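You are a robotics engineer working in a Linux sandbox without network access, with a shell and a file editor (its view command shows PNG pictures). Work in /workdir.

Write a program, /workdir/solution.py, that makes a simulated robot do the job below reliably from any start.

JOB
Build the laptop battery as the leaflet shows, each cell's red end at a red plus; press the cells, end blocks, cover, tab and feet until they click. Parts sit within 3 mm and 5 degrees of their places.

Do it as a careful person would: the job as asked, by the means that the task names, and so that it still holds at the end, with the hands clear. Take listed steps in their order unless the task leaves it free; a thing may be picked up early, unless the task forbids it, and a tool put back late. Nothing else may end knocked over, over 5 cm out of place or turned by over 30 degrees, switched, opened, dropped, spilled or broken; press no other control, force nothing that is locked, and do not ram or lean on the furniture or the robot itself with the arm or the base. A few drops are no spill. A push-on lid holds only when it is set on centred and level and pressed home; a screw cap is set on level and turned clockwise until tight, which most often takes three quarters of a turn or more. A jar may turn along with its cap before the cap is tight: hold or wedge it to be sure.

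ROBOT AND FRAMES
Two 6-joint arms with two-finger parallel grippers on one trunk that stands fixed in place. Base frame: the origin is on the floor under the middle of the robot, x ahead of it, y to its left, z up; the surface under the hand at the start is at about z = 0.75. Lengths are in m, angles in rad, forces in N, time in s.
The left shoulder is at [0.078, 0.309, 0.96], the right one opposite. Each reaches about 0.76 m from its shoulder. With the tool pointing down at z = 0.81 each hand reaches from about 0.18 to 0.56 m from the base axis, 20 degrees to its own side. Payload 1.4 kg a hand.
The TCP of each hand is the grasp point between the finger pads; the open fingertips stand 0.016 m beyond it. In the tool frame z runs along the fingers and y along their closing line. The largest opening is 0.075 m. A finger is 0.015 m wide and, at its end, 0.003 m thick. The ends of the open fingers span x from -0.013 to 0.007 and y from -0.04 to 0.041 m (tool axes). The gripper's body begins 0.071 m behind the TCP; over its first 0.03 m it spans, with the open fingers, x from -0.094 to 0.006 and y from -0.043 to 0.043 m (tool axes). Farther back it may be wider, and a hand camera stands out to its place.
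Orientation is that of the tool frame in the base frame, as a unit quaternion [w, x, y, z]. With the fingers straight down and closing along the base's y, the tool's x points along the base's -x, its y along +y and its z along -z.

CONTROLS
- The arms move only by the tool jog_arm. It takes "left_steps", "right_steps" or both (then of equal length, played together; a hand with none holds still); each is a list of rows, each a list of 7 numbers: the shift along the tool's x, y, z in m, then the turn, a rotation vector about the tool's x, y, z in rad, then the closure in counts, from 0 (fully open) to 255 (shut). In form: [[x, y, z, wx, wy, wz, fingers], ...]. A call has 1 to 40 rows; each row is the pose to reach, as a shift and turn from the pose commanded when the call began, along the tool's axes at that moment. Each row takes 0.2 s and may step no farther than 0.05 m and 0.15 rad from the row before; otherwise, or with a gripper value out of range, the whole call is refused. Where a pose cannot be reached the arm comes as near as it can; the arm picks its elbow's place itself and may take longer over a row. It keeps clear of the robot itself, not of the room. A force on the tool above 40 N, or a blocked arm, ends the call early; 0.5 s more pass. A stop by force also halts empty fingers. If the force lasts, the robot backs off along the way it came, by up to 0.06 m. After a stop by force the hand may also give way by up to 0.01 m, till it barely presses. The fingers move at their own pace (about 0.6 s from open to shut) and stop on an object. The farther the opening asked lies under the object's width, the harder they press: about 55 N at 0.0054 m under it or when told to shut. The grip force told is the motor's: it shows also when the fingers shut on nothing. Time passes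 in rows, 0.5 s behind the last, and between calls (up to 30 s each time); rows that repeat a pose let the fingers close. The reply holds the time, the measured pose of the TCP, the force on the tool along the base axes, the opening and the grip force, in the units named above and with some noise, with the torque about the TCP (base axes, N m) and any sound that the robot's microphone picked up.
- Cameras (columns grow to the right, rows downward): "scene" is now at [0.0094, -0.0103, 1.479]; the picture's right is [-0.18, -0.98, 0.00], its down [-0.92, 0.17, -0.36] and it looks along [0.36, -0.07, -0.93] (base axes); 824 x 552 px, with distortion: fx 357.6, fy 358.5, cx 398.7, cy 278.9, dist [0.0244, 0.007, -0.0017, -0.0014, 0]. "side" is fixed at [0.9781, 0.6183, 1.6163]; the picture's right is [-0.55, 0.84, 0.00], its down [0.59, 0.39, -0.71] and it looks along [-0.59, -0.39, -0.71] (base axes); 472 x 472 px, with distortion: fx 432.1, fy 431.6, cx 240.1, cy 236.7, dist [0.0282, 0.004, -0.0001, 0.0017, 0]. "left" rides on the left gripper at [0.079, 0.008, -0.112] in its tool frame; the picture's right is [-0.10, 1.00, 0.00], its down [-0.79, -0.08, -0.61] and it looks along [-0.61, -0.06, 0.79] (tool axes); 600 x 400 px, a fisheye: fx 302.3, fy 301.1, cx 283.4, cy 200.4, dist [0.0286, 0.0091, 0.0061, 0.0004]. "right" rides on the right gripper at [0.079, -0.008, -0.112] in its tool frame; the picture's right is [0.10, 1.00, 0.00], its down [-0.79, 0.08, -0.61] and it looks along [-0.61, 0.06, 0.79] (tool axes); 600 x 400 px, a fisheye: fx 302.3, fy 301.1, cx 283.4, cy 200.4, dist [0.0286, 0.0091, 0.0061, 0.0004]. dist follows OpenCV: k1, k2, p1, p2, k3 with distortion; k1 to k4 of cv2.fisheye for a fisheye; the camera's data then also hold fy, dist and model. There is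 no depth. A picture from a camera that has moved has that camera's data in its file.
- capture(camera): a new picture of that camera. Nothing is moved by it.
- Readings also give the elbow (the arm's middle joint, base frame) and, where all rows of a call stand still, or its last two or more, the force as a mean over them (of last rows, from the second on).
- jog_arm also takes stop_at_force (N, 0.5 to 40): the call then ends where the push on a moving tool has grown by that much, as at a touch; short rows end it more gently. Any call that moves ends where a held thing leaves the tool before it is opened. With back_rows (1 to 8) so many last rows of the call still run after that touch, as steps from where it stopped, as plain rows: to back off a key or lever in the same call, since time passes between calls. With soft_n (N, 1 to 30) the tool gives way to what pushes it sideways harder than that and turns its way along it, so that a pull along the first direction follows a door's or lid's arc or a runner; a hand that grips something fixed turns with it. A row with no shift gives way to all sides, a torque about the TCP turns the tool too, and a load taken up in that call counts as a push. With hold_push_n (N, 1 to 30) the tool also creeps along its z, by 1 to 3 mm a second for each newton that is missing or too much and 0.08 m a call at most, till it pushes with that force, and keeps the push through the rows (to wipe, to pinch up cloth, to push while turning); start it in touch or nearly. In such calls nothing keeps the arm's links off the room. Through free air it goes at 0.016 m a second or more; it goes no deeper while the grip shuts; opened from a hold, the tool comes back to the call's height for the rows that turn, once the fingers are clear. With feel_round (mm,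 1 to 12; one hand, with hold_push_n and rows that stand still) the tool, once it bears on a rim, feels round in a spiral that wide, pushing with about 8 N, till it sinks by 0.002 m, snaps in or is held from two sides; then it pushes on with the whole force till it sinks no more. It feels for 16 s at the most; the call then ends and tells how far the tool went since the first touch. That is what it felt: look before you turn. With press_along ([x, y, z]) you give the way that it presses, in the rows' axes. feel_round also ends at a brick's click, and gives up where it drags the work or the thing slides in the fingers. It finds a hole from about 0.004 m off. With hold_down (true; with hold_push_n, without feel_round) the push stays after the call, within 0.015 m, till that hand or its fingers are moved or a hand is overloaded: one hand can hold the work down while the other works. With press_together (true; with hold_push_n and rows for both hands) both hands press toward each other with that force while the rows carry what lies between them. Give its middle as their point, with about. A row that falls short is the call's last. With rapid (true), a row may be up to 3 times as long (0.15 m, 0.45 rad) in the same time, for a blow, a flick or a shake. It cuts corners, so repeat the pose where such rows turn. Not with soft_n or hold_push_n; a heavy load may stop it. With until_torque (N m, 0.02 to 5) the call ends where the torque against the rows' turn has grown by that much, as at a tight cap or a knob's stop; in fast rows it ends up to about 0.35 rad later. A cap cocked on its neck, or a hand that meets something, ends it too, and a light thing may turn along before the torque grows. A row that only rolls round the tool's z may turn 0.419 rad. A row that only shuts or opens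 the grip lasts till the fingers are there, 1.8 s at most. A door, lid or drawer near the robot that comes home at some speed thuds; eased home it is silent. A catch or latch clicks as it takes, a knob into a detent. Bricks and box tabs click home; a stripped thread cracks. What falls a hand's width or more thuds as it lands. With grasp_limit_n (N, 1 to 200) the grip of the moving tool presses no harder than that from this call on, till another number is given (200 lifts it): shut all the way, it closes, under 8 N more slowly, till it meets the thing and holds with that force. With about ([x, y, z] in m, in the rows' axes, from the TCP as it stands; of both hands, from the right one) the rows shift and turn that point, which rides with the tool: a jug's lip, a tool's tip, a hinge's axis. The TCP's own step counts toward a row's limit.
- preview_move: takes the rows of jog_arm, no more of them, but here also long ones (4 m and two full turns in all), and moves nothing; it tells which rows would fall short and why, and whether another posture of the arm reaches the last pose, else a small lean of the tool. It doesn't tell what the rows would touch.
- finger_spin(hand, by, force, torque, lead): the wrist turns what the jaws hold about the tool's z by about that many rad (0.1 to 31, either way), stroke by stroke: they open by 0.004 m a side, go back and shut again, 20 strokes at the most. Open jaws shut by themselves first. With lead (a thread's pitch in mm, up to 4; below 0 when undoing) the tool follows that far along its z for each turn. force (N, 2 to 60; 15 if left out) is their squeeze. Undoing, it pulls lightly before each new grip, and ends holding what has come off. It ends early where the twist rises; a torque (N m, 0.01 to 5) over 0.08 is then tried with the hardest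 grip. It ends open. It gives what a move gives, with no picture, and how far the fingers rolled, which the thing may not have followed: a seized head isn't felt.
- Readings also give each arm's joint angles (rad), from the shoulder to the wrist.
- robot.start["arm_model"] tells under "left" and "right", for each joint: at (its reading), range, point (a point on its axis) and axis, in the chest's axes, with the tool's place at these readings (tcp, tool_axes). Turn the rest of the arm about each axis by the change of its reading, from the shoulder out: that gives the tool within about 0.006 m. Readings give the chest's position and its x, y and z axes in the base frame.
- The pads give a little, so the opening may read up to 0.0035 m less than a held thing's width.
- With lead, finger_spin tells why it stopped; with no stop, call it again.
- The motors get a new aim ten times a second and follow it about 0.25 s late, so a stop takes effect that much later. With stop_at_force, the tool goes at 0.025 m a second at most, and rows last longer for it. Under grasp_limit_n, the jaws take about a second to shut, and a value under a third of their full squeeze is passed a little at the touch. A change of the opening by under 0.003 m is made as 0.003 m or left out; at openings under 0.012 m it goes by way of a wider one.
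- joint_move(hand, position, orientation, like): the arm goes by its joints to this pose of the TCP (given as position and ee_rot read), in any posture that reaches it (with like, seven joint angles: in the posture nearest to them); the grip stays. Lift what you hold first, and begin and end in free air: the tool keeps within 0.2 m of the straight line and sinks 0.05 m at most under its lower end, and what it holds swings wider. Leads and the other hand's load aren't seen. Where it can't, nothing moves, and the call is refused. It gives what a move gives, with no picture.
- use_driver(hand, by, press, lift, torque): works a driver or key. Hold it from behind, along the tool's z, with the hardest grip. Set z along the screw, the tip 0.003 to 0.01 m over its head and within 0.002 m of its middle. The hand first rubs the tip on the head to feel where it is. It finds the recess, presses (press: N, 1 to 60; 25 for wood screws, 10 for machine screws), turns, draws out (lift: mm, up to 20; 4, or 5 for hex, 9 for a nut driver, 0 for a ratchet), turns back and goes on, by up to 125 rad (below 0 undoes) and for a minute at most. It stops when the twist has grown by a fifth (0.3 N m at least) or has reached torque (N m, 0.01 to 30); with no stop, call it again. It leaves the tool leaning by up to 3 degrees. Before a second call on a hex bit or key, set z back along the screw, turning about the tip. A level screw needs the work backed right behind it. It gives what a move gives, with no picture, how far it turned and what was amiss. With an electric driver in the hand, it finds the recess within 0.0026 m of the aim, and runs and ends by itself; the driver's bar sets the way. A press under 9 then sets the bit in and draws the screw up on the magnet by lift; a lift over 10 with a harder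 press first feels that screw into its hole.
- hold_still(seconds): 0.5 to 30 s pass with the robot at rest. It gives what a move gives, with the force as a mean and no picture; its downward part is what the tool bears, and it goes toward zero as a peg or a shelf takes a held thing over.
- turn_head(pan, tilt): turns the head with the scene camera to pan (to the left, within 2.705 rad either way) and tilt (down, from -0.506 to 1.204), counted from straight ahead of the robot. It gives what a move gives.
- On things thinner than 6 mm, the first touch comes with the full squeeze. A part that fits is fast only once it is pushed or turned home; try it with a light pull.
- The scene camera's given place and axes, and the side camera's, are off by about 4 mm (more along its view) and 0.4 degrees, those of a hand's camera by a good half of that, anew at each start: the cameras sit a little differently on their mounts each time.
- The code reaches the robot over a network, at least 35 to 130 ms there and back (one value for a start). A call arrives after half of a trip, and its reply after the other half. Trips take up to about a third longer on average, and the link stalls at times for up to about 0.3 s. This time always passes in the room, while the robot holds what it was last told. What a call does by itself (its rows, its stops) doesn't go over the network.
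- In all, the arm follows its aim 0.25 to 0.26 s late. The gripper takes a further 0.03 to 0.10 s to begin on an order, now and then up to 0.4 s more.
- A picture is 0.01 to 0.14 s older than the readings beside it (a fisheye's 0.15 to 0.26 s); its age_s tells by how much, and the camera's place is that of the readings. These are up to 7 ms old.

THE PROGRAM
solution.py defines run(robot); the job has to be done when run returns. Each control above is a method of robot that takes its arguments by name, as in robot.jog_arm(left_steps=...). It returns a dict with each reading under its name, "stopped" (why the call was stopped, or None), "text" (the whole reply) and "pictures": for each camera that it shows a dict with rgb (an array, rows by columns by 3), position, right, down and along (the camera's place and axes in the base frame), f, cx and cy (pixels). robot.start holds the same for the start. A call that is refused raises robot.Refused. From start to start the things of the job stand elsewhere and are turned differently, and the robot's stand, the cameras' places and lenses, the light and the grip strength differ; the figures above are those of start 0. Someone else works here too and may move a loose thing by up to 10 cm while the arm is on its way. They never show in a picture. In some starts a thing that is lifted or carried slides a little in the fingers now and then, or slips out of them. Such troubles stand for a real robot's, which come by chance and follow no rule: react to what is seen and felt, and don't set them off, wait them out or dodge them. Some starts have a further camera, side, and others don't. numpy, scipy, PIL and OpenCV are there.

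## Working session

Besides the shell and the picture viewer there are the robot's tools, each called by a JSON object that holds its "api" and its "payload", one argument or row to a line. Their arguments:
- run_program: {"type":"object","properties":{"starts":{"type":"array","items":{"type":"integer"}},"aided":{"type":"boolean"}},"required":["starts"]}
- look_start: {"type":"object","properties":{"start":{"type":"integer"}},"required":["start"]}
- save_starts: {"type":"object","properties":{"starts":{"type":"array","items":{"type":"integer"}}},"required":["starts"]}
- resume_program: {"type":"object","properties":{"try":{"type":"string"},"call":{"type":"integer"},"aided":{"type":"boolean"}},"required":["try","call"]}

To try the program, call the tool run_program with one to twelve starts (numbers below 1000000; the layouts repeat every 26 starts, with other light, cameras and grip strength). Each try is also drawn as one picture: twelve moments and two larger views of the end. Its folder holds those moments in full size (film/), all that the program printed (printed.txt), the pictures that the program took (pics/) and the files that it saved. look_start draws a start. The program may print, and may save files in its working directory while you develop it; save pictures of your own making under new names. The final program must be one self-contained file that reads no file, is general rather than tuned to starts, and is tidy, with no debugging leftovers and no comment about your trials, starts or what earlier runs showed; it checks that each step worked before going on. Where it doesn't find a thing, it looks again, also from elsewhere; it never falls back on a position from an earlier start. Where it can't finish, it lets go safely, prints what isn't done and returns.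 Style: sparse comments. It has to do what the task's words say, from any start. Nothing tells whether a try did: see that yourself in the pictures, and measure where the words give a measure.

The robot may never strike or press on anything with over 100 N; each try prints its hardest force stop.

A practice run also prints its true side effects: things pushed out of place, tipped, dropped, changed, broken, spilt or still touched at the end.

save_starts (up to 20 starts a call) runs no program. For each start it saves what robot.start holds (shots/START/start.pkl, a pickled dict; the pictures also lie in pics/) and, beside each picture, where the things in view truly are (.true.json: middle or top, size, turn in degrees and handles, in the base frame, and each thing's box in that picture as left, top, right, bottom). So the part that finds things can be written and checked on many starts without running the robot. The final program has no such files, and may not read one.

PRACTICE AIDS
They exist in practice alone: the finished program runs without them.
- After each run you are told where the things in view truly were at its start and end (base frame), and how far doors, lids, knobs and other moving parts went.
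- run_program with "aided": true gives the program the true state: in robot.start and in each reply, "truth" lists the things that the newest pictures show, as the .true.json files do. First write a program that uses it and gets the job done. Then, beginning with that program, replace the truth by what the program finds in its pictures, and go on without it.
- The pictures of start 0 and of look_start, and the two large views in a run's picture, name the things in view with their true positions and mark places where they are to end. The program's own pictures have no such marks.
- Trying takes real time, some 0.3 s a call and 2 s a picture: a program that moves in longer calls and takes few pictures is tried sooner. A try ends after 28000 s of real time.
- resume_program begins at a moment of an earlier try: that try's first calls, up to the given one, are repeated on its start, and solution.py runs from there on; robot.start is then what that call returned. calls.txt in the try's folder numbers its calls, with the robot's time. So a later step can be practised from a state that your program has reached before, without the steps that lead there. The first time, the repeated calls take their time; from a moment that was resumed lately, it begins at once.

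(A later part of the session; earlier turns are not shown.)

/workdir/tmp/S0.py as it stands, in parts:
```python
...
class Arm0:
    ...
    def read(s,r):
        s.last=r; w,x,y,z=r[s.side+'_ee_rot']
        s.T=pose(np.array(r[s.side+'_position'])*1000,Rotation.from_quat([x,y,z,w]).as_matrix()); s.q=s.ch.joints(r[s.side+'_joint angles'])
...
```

```bash
cd /workdir; cat src/30_solid.py src/40_world.py src/50_vision.py
```

```text
# ---------------------------------------------------------------- solids

class Solid:
    """A coloured convex body, used both to predict pictures and to keep clear of things."""

    def __init__(self, corners, colour):
        self.corners, self.colour = np.array(corners, float), colour
        hull = ConvexHull(self.corners)
        _, first, face = np.unique(hull.equations.round(4) + 0.0, axis=0, return_index=True, return_inverse=True)
        self.normals, self.offsets = hull.equations[first, :3], hull.equations[first, 3]
        self.edges = np.array([[*np.delete(simplex, k), face[i], face[j]]
                               for i, simplex in enumerate(hull.simplices)
                               for k, j in enumerate(hull.neighbors[i]) if face[i] < face[j]])
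        self.sharp = np.sum(self.normals[self.edges[:, 2]] * self.normals[self.edges[:, 3]], 1) < 0.5
        self.middle = self.corners.mean(0)
        self.radius = norm(self.corners - self.middle).max()

    def moved(self, T):
        new = copy.copy(self)
        new.corners, new.middle = apply(T, self.corners), apply(T, self.middle)
        new.normals = self.normals @ T[:3, :3].T
        new.offsets = self.offsets - new.normals @ T[:3, 3]
        return new

    def distance(self, points):
        return (self.normals @ points.T + self.offsets[:, None]).max(0)

    def edges_from(self, eye):
        front = (self.normals @ eye + self.offsets > 0)[self.edges[:, 2:]]
        return self.corners[self.edges[(front[:, 0] != front[:, 1]) | (front[:, 0] & self.sharp), :2]]


def box(x, y, z, colour=None):
    return Solid(list(itertools.product(x, y, z)), colour)


def both(half, middle=0.0):
    return middle - half, middle + half


def rounded_box(x, y, z, cut, colour):
    ring = [*itertools.product(both(x), both(y - cut)), *itertools.product(both(x - cut), both(y))]
    return Solid([(*p, h) for p in ring for h in z], colour)


def rod(x, radius, colour):
    angles = np.arange(24) * np.pi / 12
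    return Solid([(end, radius * np.cos(a), radius * np.sin(a)) for end in x for a in angles], colour)


def moved(solids, T):
    return [solid.moved(T) for solid in solids]


def shade(normals):
    return 0.5 + 0.5 * np.maximum(normals[..., 2:], -0.2)


def cast(solids, eye, rays):
    """Depth, shaded colour (NaN where unknown) and index of the first solid on each ray."""
    depth, colour, index = np.full(len(rays), np.inf), np.full((len(rays), 3), np.nan), np.full(len(rays), -1)
    for i, solid in enumerate(solids):
        toward = solid.middle - eye
        near = np.flatnonzero(toward @ toward - (rays @ toward) ** 2 < solid.radius ** 2)
        if not len(near):
            continue
        slope = solid.normals @ rays[near].T + 1e-12
        reach = -(solid.normals @ eye + solid.offsets)[:, None] / slope
        entries = np.where(slope < 0, reach, -np.inf)
        enter = entries.max(0)
        hit = (enter > 0) & (enter < np.where(slope > 0, reach, np.inf).min(0)) & (enter < depth[near])
        depth[near[hit]], index[near[hit]] = enter[hit], i
        light = shade(solid.normals[entries[:, hit].argmax(0)])
        colour[near[hit]] = np.nan if solid.colour is None else light * solid.colour
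    return depth, colour, index


def clearance(points, solids, enough=30.0):
    """The least distance of the points from the solids, negative inside, at most `enough`."""
    low, high = points.min(0), points.max(0)
    for solid in solids:
        if np.all(solid.corners.min(0) < high + max(enough, 0)) and np.all(solid.corners.max(0) > low - max(enough, 0)):
            enough = min(enough, solid.distance(points).min())
    return enough


# ---------------------------------------------------------------- the bench and the kit

MAT, BROWN, WOOD, PINK = (98, 128, 154), (90, 65, 35), (150, 135, 100), (175, 145, 150)
DARK, SLATE, GREY, METAL, CREAM = (42, 42, 42), (70, 70, 73), (156, 155, 158), (150, 145, 135), (228, 222, 212)
RED, MAROON, ORANGE, YELLOW = (195, 60, 52), (156, 68, 66), (224, 113, 66), (232, 198, 70)
GREEN, BLUE, GOLD = (88, 168, 96), (70, 110, 180), (135, 130, 140)
MAT_HEIGHT, TABLE, FLOOR = 760.0, -10.0, 3.0
MAT_X, MAT_Y, TABLE_RIGHT, TABLE_FRONT = (-320.0, 320.0), (-145.0, 65.0), 417.6, -184.7
OUTWARD, MAT_EDGES = np.array([-EX, EX, -EY, EY]), np.abs([*MAT_X, *MAT_Y])
SHELL_HALF = np.array([134.2, 29.5])
BAYS = [(x, y) for y in (17.3, -17.3) for x in (-69.0, 0.0, 69.0)]
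RAILS = list(itertools.product((-182.3, -278.45), (-97.8, -39.9, 18)))
COVER_HEIGHT, COVER_RAISE = 13.15, 10.8
CLIPS = [(-82.3, 0.0, 8.8, 13.75), (82.3, 0.0, 8.8, 13.75), (0.0, 13.1, 13.8, 7.7)]
SIDES = list(itertools.product((1, -1), repeat=2))


def decal(x, y, z, colour):
    return box(x, y, (z, z + 0.1), colour)


def bench_solids():
    on_mat = pose((0, np.mean(MAT_Y), 0))
    solids = [box((-900, TABLE_RIGHT), (TABLE_FRONT, 600), (-40, TABLE), WOOD)]
    solids += [rounded_box(320, 105, z, 1.5, colour).moved(on_mat) for z, colour in (((TABLE, -0.5), BROWN), ((-0.5, 0), MAT))]
    for s, t in SIDES:
        solids += [box((s * 135.7, s * 141), (t * 13.9, t * 36.2), (0, 5.9), CREAM),
                   box((s * 118.7, s * 135.7), (t * 31, t * 36.2), (0, 5.9), CREAM)]
    for (x, y), s in itertools.product(RAILS, (-8.1, 8.1)):
        solids.append(box(both(22, x), both(1.85, y + s), (0, 2.45), PINK))
    return solids


LEAFLET = Solid([(-350, -24, TABLE), (-418, 175, TABLE), (-800, -185, TABLE), (-860, 30, TABLE),
                 (-400, 110, 260), (-425, 175, 260), (-840, -40, 260), (-860, 30, 260)], None)
LAPTOPS = [box((-410, -48), (93, 600), (TABLE, 22)), box((-60, 335), (98, 600), (TABLE, 18)), box((10, 140), (190, 600), (0, 90))]
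PAPER = box((-70, TABLE_RIGHT), (77, 600), (-20, TABLE + 0.2))
CLUTTER = LAPTOPS + [LEAFLET, PAPER]
PLATFORM = box((-75, 156), both(410), (860, 895))


def shell_solids():
    solids = [box(both(134.2), both(29.5), (0, FLOOR), SLATE)]
    for s in (1, -1):
        solids += [box(both(134.2), (s * 26.8, s * 29.5), (FLOOR, 10.5), SLATE),
                   box((s * 130.7, s * 134.2), both(26.8), (FLOOR, 10.5), SLATE),
                   box((s * 125.9, s * 130.8), both(26.5), (FLOOR, 14), SLATE),
                   box(both(103.5), (s * 5.1, s * 7.75), (FLOOR, 10.9), SLATE),
                   box(both(1.45, s * 103.5), both(7.9), (FLOOR, 10.9), SLATE),
                   box((-124.1, -106.5), (s * 15.5, s * 18.2), (FLOOR, 9.5), SLATE),
                   box((106.5, 124.1), (s * 18.5, s * 21.2), (FLOOR, 9.5), SLATE)]
        solids += [box(both(1.45, x), (s * 7.9, s * 23.4), (FLOOR, 13), METAL) for x in (-103.5, -34.5, 34.5, 103.5)]
    solids += [box(both(1.55, x), both(5.1), (FLOOR, 10.9), SLATE) for x in (-92.15, 32.1, 50.85, 85.15)]
    for x, y in BAYS:
        solids += [decal(both(5.1, x + 24), both(1.3, y), FLOOR, RED), decal(both(1.3, x + 24), both(5.1, y), FLOOR, RED),
                   decal(both(5.1, x - 24), both(1.3, y), FLOOR, CREAM)]
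    return solids


def cover_solids():
    top = COVER_HEIGHT / 2
    solids = [box(x, both(29.5), both(top), SLATE) for x in ((-134.3, -120.3), (-111.2, 107.95), (123.6, 134.3))]
    solids.append(decal(both(55.4), (-25.2, -2.75), top, CREAM))
    for s in (1, -1):
        solids += [box((-120.3, -111.2), (s * 10.65, s * 29.5), both(top), SLATE),
                   box((107.95, 123.6), (s * 14.8, s * 29.5), both(top), SLATE)]
    for (s, t), (x, y, a, b) in itertools.product(SIDES, CLIPS):
        solids += [box((x + s * a, x + s * (a + 1.6)), (y + t * (b - 3.75), y + t * (b + 1.6)), (top, top + 1.9), (75, 75, 82)),
                   box((x + s * (a - 3.75), x + s * a), (y + t * b, y + t * (b + 1.6)), (top, top + 1.9), (75, 75, 82))]
    return solids


def cuboid(size, colour=None):
    return box(*(both(side / 2) for side in size), colour)


class Kind:
    """What one sort of part looks like, in a frame at its middle that is the work frame's once it is seated.

    Its marks tell its top from its underside.
    """

    def __init__(self, name, size, colour, marks=(), solids=None):
        self.name, self.size, self.colour, self.marks = name, np.array(size, float), np.array(colour, float), list(marks)
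        self.hull = rod(both(size[0] / 2), size[1] / 2, colour) if name == "cell" else cuboid(size, colour)
        self.solids = self.marks + (solids or [self.hull])
        self.sample_skin(400)

    def sample_skin(self, count):
        """Spreads points over the surface, each with its normal, colour and area."""
        sides = np.vstack([np.eye(3), -np.eye(3)])
        areas = np.tile(self.size.prod() / self.size, 2)
        outward = np.repeat(sides, np.round(count * areas / areas.sum()).astype(int), 0)
        scatter = np.outer(np.arange(len(outward)), (0.8191725, 0.6710436, 0.5497005)) % 1 - 0.5
        starts = np.where(outward == 0, scatter * self.size, outward * (self.size / 2 + 2))
        hits = [cast(self.solids, start, -side[None]) for start, side in zip(starts, outward)]
        depth, index = np.array([hit[0][0] for hit in hits]), np.array([hit[2][0] for hit in hits])
        starts, outward, depth, index = (values[index >= 0] for values in (starts, outward, depth, index))
        self.points = starts - depth[:, None] * outward
        self.normals = self.hull.normals[np.argmax(self.points @ self.hull.normals.T + self.hull.offsets, 1)]
        self.colours = np.array([self.solids[i].colour for i in index], np.float32)
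        self.marked = index < len(self.marks)
        self.areas = areas.sum() / count / np.abs(self.normals).sum(1)


CELL = Kind("cell", (65, 18, 18), GREEN, solids=[rod((-32.5, 22.5), 9, GREEN), rod((22.5, 32.5), 9, RED)])
GAUGE = Kind("gauge", (20, 30, 15), CREAM, [decal(both(3), both(1.5, y), 7.5, GREEN) for y in (-7.5, -2.5, 2.5, 7.5)])
BLOCK = Kind("block", (20, 36, 15), BLUE, [decal(both(6), both(1, 4 * k), 7.5, GOLD) for k in range(-3, 4)])
BOARD = Kind("board", (120, 9, 18), MAROON, [decal(both(7, x), both(2.5), 9, SLATE) for x in (-45, -15, 15, 45)],
             [cuboid((120, 9, 18), MAROON)] + [box(both(8, x), both(4.6), both(4), SLATE) for x in (-45, -15, 15, 45)])
CUTOUT = Kind("cutout", (30, 9, 18), YELLOW, [box(both(4), both(4.6), (3, 9.1), METAL)],
              [cuboid((30, 9, 18), YELLOW), box(both(4), both(4.6), both(3), METAL)])
COVER = Kind("cover", (268.6, 59, COVER_HEIGHT), SLATE, solids=cover_solids())
FOOT = Kind("foot", (16, 26, 11), GREY)
TAB = Kind("tab", (26, 14, 10), ORANGE)

FINGER_TIP = 15.8
FINGER_RINGS = [[(5.8, 0.1, 15.5), (5.8, 2.75, 15.5), (-6.2, 0.1, 16.1), (-6.2, 2.75, 16.1)],
                [(5.8, 0.1, -10.7), (5.8, 7.35, -10.7), (-26.8, 0.45, -10.7), (-26.8, 7.35, -10.7)],
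                [(5.8, 4.0, -53.0), (5.8, 24.8, -53.0), (-59.1, 1.3, -53.0), (-59.1, 24.8, -53.0)]]
FINGERS = {s: [Solid(np.array(a + b) * (1, s, 1), DARK) for a, b in zip(FINGER_RINGS, FINGER_RINGS[1:])] for s in (1, -1)}


def finger_solids(width):
    return [solid.moved(pose((0, s * width / 2, 0))) for s in (1, -1) for solid in FINGERS[s]]


def hand_solids(width):
    """Fingers, gripper body, motor, and camera."""
    return finger_solids(width) + [box((-94, 7), both(max(45, width / 2 + 26)), (-100, -68)),
                                   box((-76, -12), both(32), (-200, -100)), box((58, 104), both(27), (-142, -98))]


def hand_points():
    """Points along the edges of the shut hand, and the side to which each moves as it opens."""
    points, sides = [], []
    for solid, side, pitch in zip(hand_solids(0), (1, 1, -1, -1, 0, 0, 0), (3.5, 18, 3.5, 18, 14, 60, 16)):
        for a, b in solid.corners[solid.edges[solid.sharp, :2]]:
            line = np.linspace(a, b, 2 + int(norm(b - a) / pitch))
            points, sides = points + list(line), sides + [side] * len(line)
    points, first = np.unique(points, axis=0, return_index=True)
    return points, np.array(sides)[first]


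HAND_POINTS, HAND_SIDES = hand_points()


def hand_outline(width):
    return HAND_POINTS + np.multiply.outer(width, HAND_SIDES / 2)[..., None] * EY


class Body:
    """Something rigid on the bench: its pose T and the covariance of that pose."""

    def __init__(self, model, T, cov):
        self.model, self.T, self.cov = model, T, cov

    @property
    def solids(self):
        return moved(self.model, self.T)


class Part(Body):
    """A loose part, with the close-up charts that show it where it now lies.

    Its top is presumed to face up or, if it has toppled off the mat, away from the mat.
    """

    def __init__(self, kind, T):
        super().__init__(kind.solids, T, None)
        self.kind, self.charts, self.detours, self.missed = kind, [], 0, False
        self.top, self.presses = EZ + 0.6 * OUTWARD[np.argmax(OUTWARD @ self.place - MAT_EDGES)], 0

    @property
    def place(self):
        return self.T[:3, 3]

    @property
    def hull(self):
        return self.kind.hull.moved(self.T)


# ---------------------------------------------------------------- vision

TONE_AXES = np.array([[1 / 3, 1 / 3, 1 / 3], [1.3, 0, -1.3], [-0.75, 1.5, -0.75]], np.float32)


def tone(rgb):
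    """Log brightness, warmth and greenness: their differences do not depend on the light."""
    return np.log(rgb + 10) @ TONE_AXES.T


def told_pose(picture):
    axes = np.column_stack([picture["right"], picture["down"], picture["along"]])
    return pose(np.array(picture["position"]) * 1000, Rotation.from_matrix(axes).as_matrix())


class View:
    """A picture, its lens and the camera's pose T."""

    def __init__(self, picture, T):
        self.rgb, self.T = np.asarray(picture["rgb"], np.float32), T
        self.focal = np.array([picture["f"], picture.get("fy", picture["f"])])
        self.centre = np.array([picture["cx"], picture["cy"]])
        self.lens = np.array(picture.get("dist", np.zeros(5)))
        self.fisheye = picture.get("model") == "fisheye"
        self.hidden = np.zeros(self.rgb.shape[:2], np.uint8)

    @property
    def eye(self):
        return self.T[:3, 3]

    def project(self, points):
        x, y, z = np.moveaxis((points - self.eye) @ self.T[:3, :3], -1, 0)
        k = self.lens
        if self.fisheye:
            r = np.maximum(np.hypot(x, y), 1e-9)
            angle = np.arctan2(r, z)
            scale = angle * np.polyval([*k[::-1], 1], angle ** 2) / r
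            return np.stack([x * scale, y * scale], -1) * self.focal + self.centre
        x, y = np.clip([x, y] / np.maximum(z, 1e-6), -3, 3)
        r2 = x * x + y * y
        scale = np.polyval([k[4], k[1], k[0], 1], r2) + 2 * (k[2] * y + k[3] * x)
        return np.stack([x * scale + k[3] * r2, y * scale + k[2] * r2], -1) * self.focal + self.centre

    def hide(self, solids, margin):
        """Marks the pixels that the solids cover."""
        self.hidden[:] = 0
        for solid in solids:
            ends = solid.corners[solid.edges[:, :2]]
            pixels = self.project(np.linspace(ends[:, 0], ends[:, 1], 5).reshape(-1, 3))
            cv2.fillConvexPoly(self.hidden, cv2.convexHull(np.clip(pixels, -3000, 3000).round().astype(np.int32)), 1)
        self.hidden = cv2.dilate(self.hidden, np.ones((2 * margin + 1,) * 2, np.uint8))

    def sample(self, pixels):
        """Colours at a 2-d array of pixels, and which of them are in clear view."""
        pixels = pixels.astype(np.float32)
        rgb = cv2.remap(self.rgb, pixels, None, cv2.INTER_LINEAR, borderMode=cv2.BORDER_REPLICATE)
        return rgb, cv2.remap(self.hidden, pixels, None, cv2.INTER_NEAREST, borderValue=1) == 0


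class Outline:
    """Points on the visible edges of some solids, and the picture's profile across each."""

    def __init__(self, view, solids, others, pivot, cov, spacing):
        ends = np.concatenate([solid.edges_from(view.eye) for solid in solids])
        along = ends[:, 1] - ends[:, 0]
        nearest = np.clip(np.sum((view.eye - ends[:, 0]) * along, 1) / norm(along) ** 2, 0, 1)
        distance = norm(ends[:, 0] + nearest[:, None] * along - view.eye)
        count = np.round(norm(along) * view.focal[0] / distance / spacing + 0.2).astype(int)
        edge = np.repeat(np.arange(len(ends)), count)
        share = (np.arange(len(edge)) - (np.cumsum(count) - count)[edge] + 0.5) / count[edge]
        points, along = ends[edge, 0] + share[:, None] * along[edge], unit(along[edge])
        pixels = view.project(points)
        tangent = unit(view.project(points + 0.1 * along) - pixels)
        cells = np.c_[pixels // (0.8 * spacing), np.abs(tangent[:, 0]) > 0.7]
        keep = np.unique(cells, axis=0, return_index=True)[1]
        keep = keep[np.all((pixels[keep] > 3) & (pixels[keep] < np.array(view.hidden.shape[::-1]) - 4), 1)]
        keep = keep[view.hidden[pixels[keep, 1].astype(int), pixels[keep, 0].astype(int)] == 0]

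        sight = points[keep] - view.eye
        across = unit(np.cross(sight, along[keep]))
        aside = across * norm(sight)[:, None] * 1.2 / view.focal[0]
        depth, colour, _ = cast(solids + others, view.eye, unit(np.vstack([sight, sight - aside, sight + aside])))
        depth, colour = depth.reshape(3, -1), tone(colour).reshape(3, -1, 3)
        step = colour[2] - colour[1]
        good = (depth[0] > norm(sight) - 0.7) & (depth.min(0) > norm(sight) - 12) & ~(norm(step) < 0.25)
        keep, across, self.step = keep[good], across[good], step[good]
        self.points, self.pixels, tangent = points[keep], pixels[keep], tangent[keep]
        self.count = len(keep)
        if not self.count:
            return
        normal = tangent[:, ::-1] * (-1, 1)
        gain = np.sum((view.project(self.points + 0.1 * across) - self.pixels) * normal, 1) / 0.1
        self.normal = normal * np.sign(gain)[:, None]
        self.jacobian = np.abs(gain)[:, None] * np.c_[across, np.cross(self.points - pivot, across)]
        sigma = np.sqrt(np.sum(self.jacobian @ cov * self.jacobian, 1))
        self.range = int(np.clip(3 * np.median(sigma), 3, 70)) + 4
        self.read_profiles(view, tangent)

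    def read_profiles(self, view, tangent):
        self.offsets = np.arange(-self.range, self.range + 1)
        lines = self.pixels[:, None] + self.offsets[:, None] * self.normal[:, None]
        samples = [view.sample(lines + shift * tangent[:, None]) for shift in (-1, 0, 1)]
        rgb = np.mean([s[0] for s in samples], 0)
        clear = ndimage.minimum_filter1d(samples[1][1], 5, axis=1)
        change = ndimage.correlate1d(tone(rgb), [-0.5, -0.5, 0, 0.5, 0.5], axis=1)
        size = norm(change) + 1e-6
        known = np.isfinite(self.step[:, :1])
        agree = np.where(known, np.maximum(np.sum(change * unit(self.step)[:, None], 2), 0) / size, 0.8)
        scale = np.where(known, 0.06 + 0.3 * norm(self.step)[:, None], 0.4)
        self.response = np.tanh(size * agree / scale) * agree ** 2 * clear
        self.slope = norm(ndimage.correlate1d(rgb, [-0.25, -0.75, 0, 0.75, 0.25], axis=1))

    def search(self, mean, cov):
        """The step, within the prior, that lays the most edge points on fitting edges."""
        rng, root = np.random.default_rng(0), np.linalg.cholesky(cov)
        rows = rng.permutation(self.count)[:350]
        centre, shape = np.zeros(6), np.eye(6) * 1.2
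        for _ in range(7):
            trials = centre + rng.standard_normal((700, 6)) @ shape.T
            shifts = (mean + trials @ root.T) @ self.jacobian[rows].T
            width = max(np.median(shifts.std(0)) / 3, 0.7)
            wide = ndimage.maximum_filter1d(self.response[rows], 2 * int(width / 1.5) + 1, axis=1)
            wide = np.pad(ndimage.gaussian_filter1d(wide, width, axis=1), ((0, 0), (1, 1)))
            columns = np.clip(np.round(shifts).astype(int) + self.range + 1, 0, 2 * self.range + 2)
            score = wide[np.arange(len(rows)), columns].mean(1) - 0.002 * np.sum(trials ** 2, 1)
            best = trials[np.argsort(-score)[:35]]
            centre, shape = best[:12].mean(0), np.linalg.cholesky(1.2 * np.cov(best.T) + 1e-6 * np.eye(6))
        return mean + root @ centre

    def nearest_edges(self, expected, slack):
        """For each profile the place and strength of the best edge near the expected place."""
        before, here, after = self.slope[:, :-2], self.slope[:, 1:-1], self.slope[:, 2:]
        places = self.offsets[1:-1] + np.clip(0.5 * (after - before) / (2 * here - before - after + 1e-6), -0.5, 0.5)
        strength = self.response[:, 1:-1] * ((here > before) & (here >= after))
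        pick = np.arange(self.count), np.argmax(strength / (1 + ((places - expected[:, None]) / slack) ** 2), 1)
        return places[pick], strength[pick]

    def refine(self, mean, cov, slack):
        """Robust least squares: the step, its covariance and the share of the edges found."""
        step, prior = np.zeros(6), np.linalg.inv(cov)
        for width in np.geomspace(slack, 0.9, 5):
            places, strength = self.nearest_edges(self.jacobian @ step, 1.5 * width)
            self.weight = strength / (1 + ((places - self.jacobian @ step) / width) ** 2) ** 2
            weighted = self.jacobian.T * self.weight / (0.5 + self.weight.sum() / 100)
            information = prior + weighted @ self.jacobian
            step = np.linalg.solve(information, prior @ mean + weighted @ places)
        found = strength * np.exp(-0.5 * (places - self.jacobian @ step) ** 2)
        return step, np.linalg.inv(information), found.mean()


class Fit:
    """A pose, its covariance, and how well and at how many points the picture bears it out."""

    def __init__(self, T, cov, score=0.0, count=0):
        self.T, self.cov, self.score, self.count = T, cov, score, count


def align(view, model, prior, cov, others=(), spacing=3.0, search=True):
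    """Moves the model from its prior pose until its edges lie on those of the picture."""
    fit = Fit(prior, cov)
    for slack in ((None, 4.0, 1.5) if search else (3.0, 1.5)):
        outline = Outline(view, moved(model, fit.T), list(others), fit.T[:3, 3], cov * (slack is None), spacing)
        if outline.count < 8:
            return Fit(prior, cov)
        if slack is None:
            fit = Fit(nudged(fit.T, outline.search(np.zeros(6), cov)), cov)
        else:
            step, after, score = outline.refine(offset(prior, fit.T), cov, slack)
            fit = Fit(nudged(fit.T, step), after, score, outline.count)
    return fit
```

```bash
cd /workdir; cat tmp/x1.py; cat dev/ed.py dev/build.py dev/s.sh; cat tmp/p2.py; sed -n 1,200p dev/logwrap.py
```

```text
_REPLAY=('26.19',118)
_e=Job.ease_in
def ease(self,arm,seat,target,signs):
    if _LOG.n<118: return _e(self,arm,seat,target,signs)
    old=Arm.send
    def send(a,commands,**o):
        if len(commands)<20: return old(a,commands,**o)
        for i,j in ((0,5),(5,10),(10,13),(13,15),(15,18),(18,99)):
            old(a,list(commands[i:j])); t0=a.tool; v=self.scene.look(a)
            note('stage',j,offset(t0@a.hold,target),offset(a.tool@a.hold,target),a.tool@a.hold,truth=seat.kind)
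    note('above',arm.tool@arm.hold,truth=seat.kind)
    Arm.send=send
    try: r=_e(self,arm,seat,target,signs)
    finally: Arm.send=old
    if signs[1]<0: raise SystemError('end')
    return False
Job.ease_in=ease
def sub(f,a,b):
    f=f if '/' in f else __import__('glob').glob(f'/workdir/src/{f}*.py')[0]
    s=open(f).read(); assert s.count(a)==1,(f,a,s.count(a)); open(f,'w').write(s.replace(a,b))
def between(f,a,b,new):
    f=f if '/' in f else __import__('glob').glob(f'/workdir/src/{f}*.py')[0]
    s=open(f).read(); assert s.count(a)==1,(f,a,s.count(a)); i=s.index(a); j=s.index(b,i+len(a)) if b else len(s); open(f,'w').write(s[:i]+new+s[j:])
import sys,glob,re
src=''.join(open(f).read().rstrip('\n')+'\n\n\n' for f in sorted(glob.glob('/workdir/src/*.py'))).rstrip('\n')+'\n'
if 'final' in sys.argv:
    src=''.join(l for l in src.splitlines(True) if not(l.strip().startswith('note(') or l.rstrip().endswith('# dbg')))
else:
    src+=open('/workdir/dev/logwrap.py').read()+'\n'+'\n'.join(sys.argv[1:])+'\n'
compile(src,'s','exec'); open('/workdir/solution.py','w').write(src); print(len(src.splitlines()),'lines')
#!/bin/bash
# s.sh run start from to : short log
/workdir/dev/d.sh $1 $2 $3 $4 "found|look|hold|measure|width|polarity|head view" | tr -d '[]' | awk '$2=="shell"{h=$6+sqrt($7^2)*0.515+sqrt($8^2)*2.34; if(h>2.5) print; next} $2=="refine"{r=$0; next} $2=="in"||$2=="plan"{sub(/ True/,"",r); print r} {print}' | sed "s/'heard: //; s/ take / /; s/ leave / > /" | cut -c1-125
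__name__='x'; exec(open('/workdir/tmp/p1.py').read())
for s in eval(sys.argv[1]):
    parts,arms=layout(s); S=Scene(R0(s)); S.arms=arms; S.parts=parts=[Part(p.kind,p.T) for p in parts]; o=''; t=time.time()
    for seat in SEATS:
        k=seat.kind; cand=[p for p in parts if p.kind is k]
        p=min(cand,key=Planner(S,seat).ease)
        for n in range(5):
            m=Planner(S,seat).move(p)
            if m is None: o+=f' [{seat.name} NONE]'; break
            for A in arms: A.parked=A is not m.arm
            if m.final:
                if m.cost>2.5: o+=f' {seat.name}({m.arm.side[0]} {m.cost:.1f} g{m.gap:.0f})'
                break
            tg=m.leave@m.hold; p.detours+=1
            o+=f' {seat.name}>({m.arm.side[0]} {m.cost:.1f} g{m.gap:.0f} L{leanof(m.take):.0f}/{leanof(m.leave):.0f} t{leanof(-tg):.0f} @{tg[0,3]:.0f},{tg[1,3]:.0f})'
            a=np.abs(tg[2,:3]).argmax(); z=tg[:3,a]*np.sign(tg[2,a]); p.T=pose((*tg[:2,3],k.size[a]/2),pose(turn=unit(np.cross(z,EZ))*np.arccos(min(1,z[2])))[:3,:3]@tg[:3,:3])
        parts.remove(p)
        S.battery.model=S.battery.model+moved(k.solids,seat.T)
    print(s,f'{time.time()-t:.0f}s',o,flush=True)


# ======== development only ========
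import pickle as _pk, time as _tm
class _Log:
    def __init__(s, robot):
        s._r = robot; s.start = robot.start; s.Refused = robot.Refused; s.n = 0; s.old = []; s.truth = s.M = s.yaw = None; s.t = 0
        if globals().get('_REPLAY'):
            import sys; sys.path += ['/workdir/dev']
            from rd import readlog
            s.old = readlog(_REPLAY[0])[:_REPLAY[1] + 1]; s.start = s.old[0][2]
        s.f = open('log.pkl', 'wb'); s._put('start', {}, s.start)
    def _put(s, name, kw, r):
        if isinstance(r, dict):
            s.t = r.get('time_s', s.t)
            if r.get('pictures'): s.truth = r.get('truth')
            r = dict(r); r['pictures'] = {c: dict(p, rgb=cv2.imencode('.png', p['rgb'])[1]) for c, p in (r.get('pictures') or {}).items()}
        _pk.dump((name, kw, r), s.f); s.f.flush()
    def __getattr__(s, name):
        def call(**kw):
            s.n += 1
            if s.n < len(s.old):
                assert s.old[s.n][0] == name, ('replay differs', s.n, name)
                r = s.old[s.n][2]; s._put(name, kw, r)
                if s.n == len(s.old) - 1: print('==== live from here')
                if isinstance(r, str): raise s.Refused(r)
                return r
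            try: r = getattr(s._r, name)(**kw)
            except s.Refused as e:
                s._put(name, kw, 'REFUSED ' + str(e)); raise
            s._put(name, kw, r); return r
        return call
_run = run
def run(robot):
    global _LOG
    _LOG = _Log(robot); t = _tm.time(); c = _tm.process_time()
    try: _run(_LOG)
    finally: print('calls', _LOG.n, 'sim s', round(_LOG.t), 'MB', __import__('resource').getrusage(0).ru_maxrss // 1024, 'real s', round(_tm.time() - t), 'cpu s', round(_tm.process_time() - c))
import warnings as _w; _w.filterwarnings('ignore', 'Gimbal')
np.set_printoptions(suppress=True, precision=1, linewidth=200)
_NAMES = {'green round cell': 'cell', 'blue contact block': 'block', 'white charge gauge': 'gauge', 'red protection board': 'board', 'yellow thermal cutout': 'cutout', 'black battery cover': 'cover', 'orange release tab': 'tab', 'grey battery foot': 'foot'}
_dbg = None
def _fmt(a):
    if isinstance(a, np.ndarray) and a.shape == (4, 4): a = np.r_[a[:3, 3], Rotation.from_matrix(a[:3, :3]).as_euler('xyz')]
    if isinstance(a, np.ndarray): return '[' + ' '.join(f'{v:.1f}' for v in (a / [1, 1, 1, DEG, DEG, DEG] if a.shape == (6,) else a.ravel())) + ']'
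    return f'{a:.2f}' if isinstance(a, (float, np.floating)) else str(a)
def note(*a, view=None, truth=None):
    global _dbg, _vf
    if _dbg is None: _dbg = open('dbg.txt', 'w', buffering=1); _vf = open('vposes.pkl', 'wb')
    extra = ''
    if view is not None: _pk.dump((_LOG.n, view.T, np.packbits(view.hidden)), _vf); _vf.flush()
    if truth is not None and _LOG.truth:
        mat = [t for t in _LOG.truth if 'mat board' in t['name'] and 'centre' in t]
        if mat: _LOG.M = pose(np.r_[np.array(mat[0]['centre'][:2]) * 1000, 760], EZ * mat[0]['yaw'] * DEG) @ pose((0, 40, 0)); _LOG.yaw = mat[0]['yaw']
        c = [(apply(inv(_LOG.M), np.array(t['centre']) * 1000), t) for t in _LOG.truth if _NAMES.get(t['name']) == truth.name and 'centre' in t and _LOG.M is not None]
        if c:
            p, t = min(c, key=lambda e: norm(e[0] - a[-1][:3, 3])); extra = f"TRUE {_fmt(p)} y{(t.get('yaw', 0) - _LOG.yaw + 180) % 360 - 180:.0f} t{t.get('tilt')}"
    print(_LOG.n, *map(_fmt, a), extra, file=_dbg)
def skip(job, seat):
    return bool(globals().get('_ONLY')) and not any(seat.name.startswith(n) for n in _ONLY)
```

```bash
cd /workdir; cat > tmp/e1.py <<'E'
import sys,glob,re
for d in sorted(sum((glob.glob('runs/'+a+'_*') for a in sys.argv[1:]),[])):
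    try: L=open(d+'/dbg.txt').read().splitlines()
    except: continue
    o=[];seat='';cur=[]
    for l in L+['0 ===== end']:
        w=l.split()
        if w[1]=='=====':
            if len(cur)>1: o.append(seat+': '+' | '.join(cur[:5])+(f' ..{len(cur)}' if len(cur)>5 else ''))
            seat=' '.join(w[2:]);cur=[]
        if w[1]=='eased':
            v=[float(x) for x in re.findall(r'-?\d+\.\d',l)]
            cur.append(f"{'+' if v[0]>0 else '-'}{'+' if v[1]>0 else '-'} {v[2]} {v[3]} {v[4]}")
    print(d[5:],' ;; '.join(o))
E
python3 tmp/e1.py 024 025 026
```

```text
024_start0 
024_start1 
024_start12 board: ++ 2.4 -0.3 -2.5 | ++ 0.4 -0.3 -2.2 ;; cover: ++ -1.3 -1.5 2.4 | -- -1.6 -1.7 1.9 | -+ -2.5 -2.9 -0.3 | +- -0.9 -1.9 -0.3
024_start20 contact block: ++ 1.5 1.0 4.2 | +- 1.1 -1.0 1.0
024_start3 cell 5: ++ 1.8 -1.3 -1.6 | ++ -2.9 2.2 4.0 | -- 2.6 0.8 5.8 | -+ 0.9 3.6 3.1 | +- -3.0 1.7 3.4 ..7
024_start8 
025_start0 
025_start14 
025_start2 tab: ++ -1.3 -0.3 0.3 | ++ -1.1 -0.4 0.9 | ++ -0.5 -0.1 0.1 | ++ -1.0 -0.2 0.9 | ++ -1.5 0.7 -0.8 ..8
025_start3 
025_start4 gauge: ++ 1.3 -4.7 3.3 | +- 0.4 3.1 4.0 | ++ -0.4 -3.6 3.9 | +- -0.0 2.6 3.6 | ++ -1.7 -1.0 -0.0 ;; contact block: ++ 8.2 -0.4 7.2 | +- 5.4 33.2 9.5 | ++ 1.0 -2.7 4.6 | +- -1.1 18.6 4.0 | ++ 0.8 0.6 -2.2 ;; cell 3: ++ 0.2 -0.5 -0.8 | ++ 0.0 -0.6 1.1 ;; right foot: ++ -1.1 3.6 0.2 | -- 0.7 2.0 -2.4 | ++ 0.0 -0.7 -1.0
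025_start8 
026_start11 cell 3: ++ 0.4 -1.4 -0.9 | ++ -4.1 -3.0 -2.6 | -- 0.2 -2.3 0.6
026_start18 gauge: ++ -1.3 -0.3 3.7 | ++ -0.8 -0.6 -0.4 ;; contact block: ++ 2.6 -1.3 0.3 | +- -0.9 13.1 1.2 | ++ 0.9 1.0 -1.3 ;; cell 4: ++ -0.0 -0.3 -1.2 | ++ -0.1 -1.3 -2.8 ;; cell 5: ++ 0.1 -0.7 -0.7 | ++ 5.7 -1.8 -6.8 | -- 12.5 -3.3 -27.5 | -+ 8.1 -14.4 -30.6
026_start19 gauge: ++ -0.8 -0.2 2.6 | ++ 0.4 -2.1 -0.1 ;; contact block: ++ 1.6 -4.2 3.7 | +- -6.5 29.2 8.5 | ++ 1.3 -3.3 3.9 | +- -6.5 30.2 8.1 | ++ 0.7 -2.7 -0.2 ..6
026_start2 cell 1: ++ -0.5 -1.2 1.0 | ++ 1.0 -0.8 -1.2 ;; left foot: ++ -0.7 -2.6 -1.3 | -- -0.0 -0.6 -1.3
026_start23 right foot: ++ 2.5 -0.3 0.6 | ++ 2.0 -1.0 -1.3 | ++ -1.2 -2.9 -4.8 | -- -3.0 3.0 -5.0 | -+ -3.1 -3.3 -5.7 ..7
026_start4 contact block: ++ 0.2 -0.3 2.2 | +- 0.2 3.7 2.3 | ++ 0.5 -5.7 2.8 | +- 0.9 2.7 1.7 | ++ 0.4 -3.4 1.3 ..6 ;; board: ++ 0.1 -0.4 3.9 | -- 3.1 1.1 -1.5 | -+ 2.2 -1.0 -1.9
```

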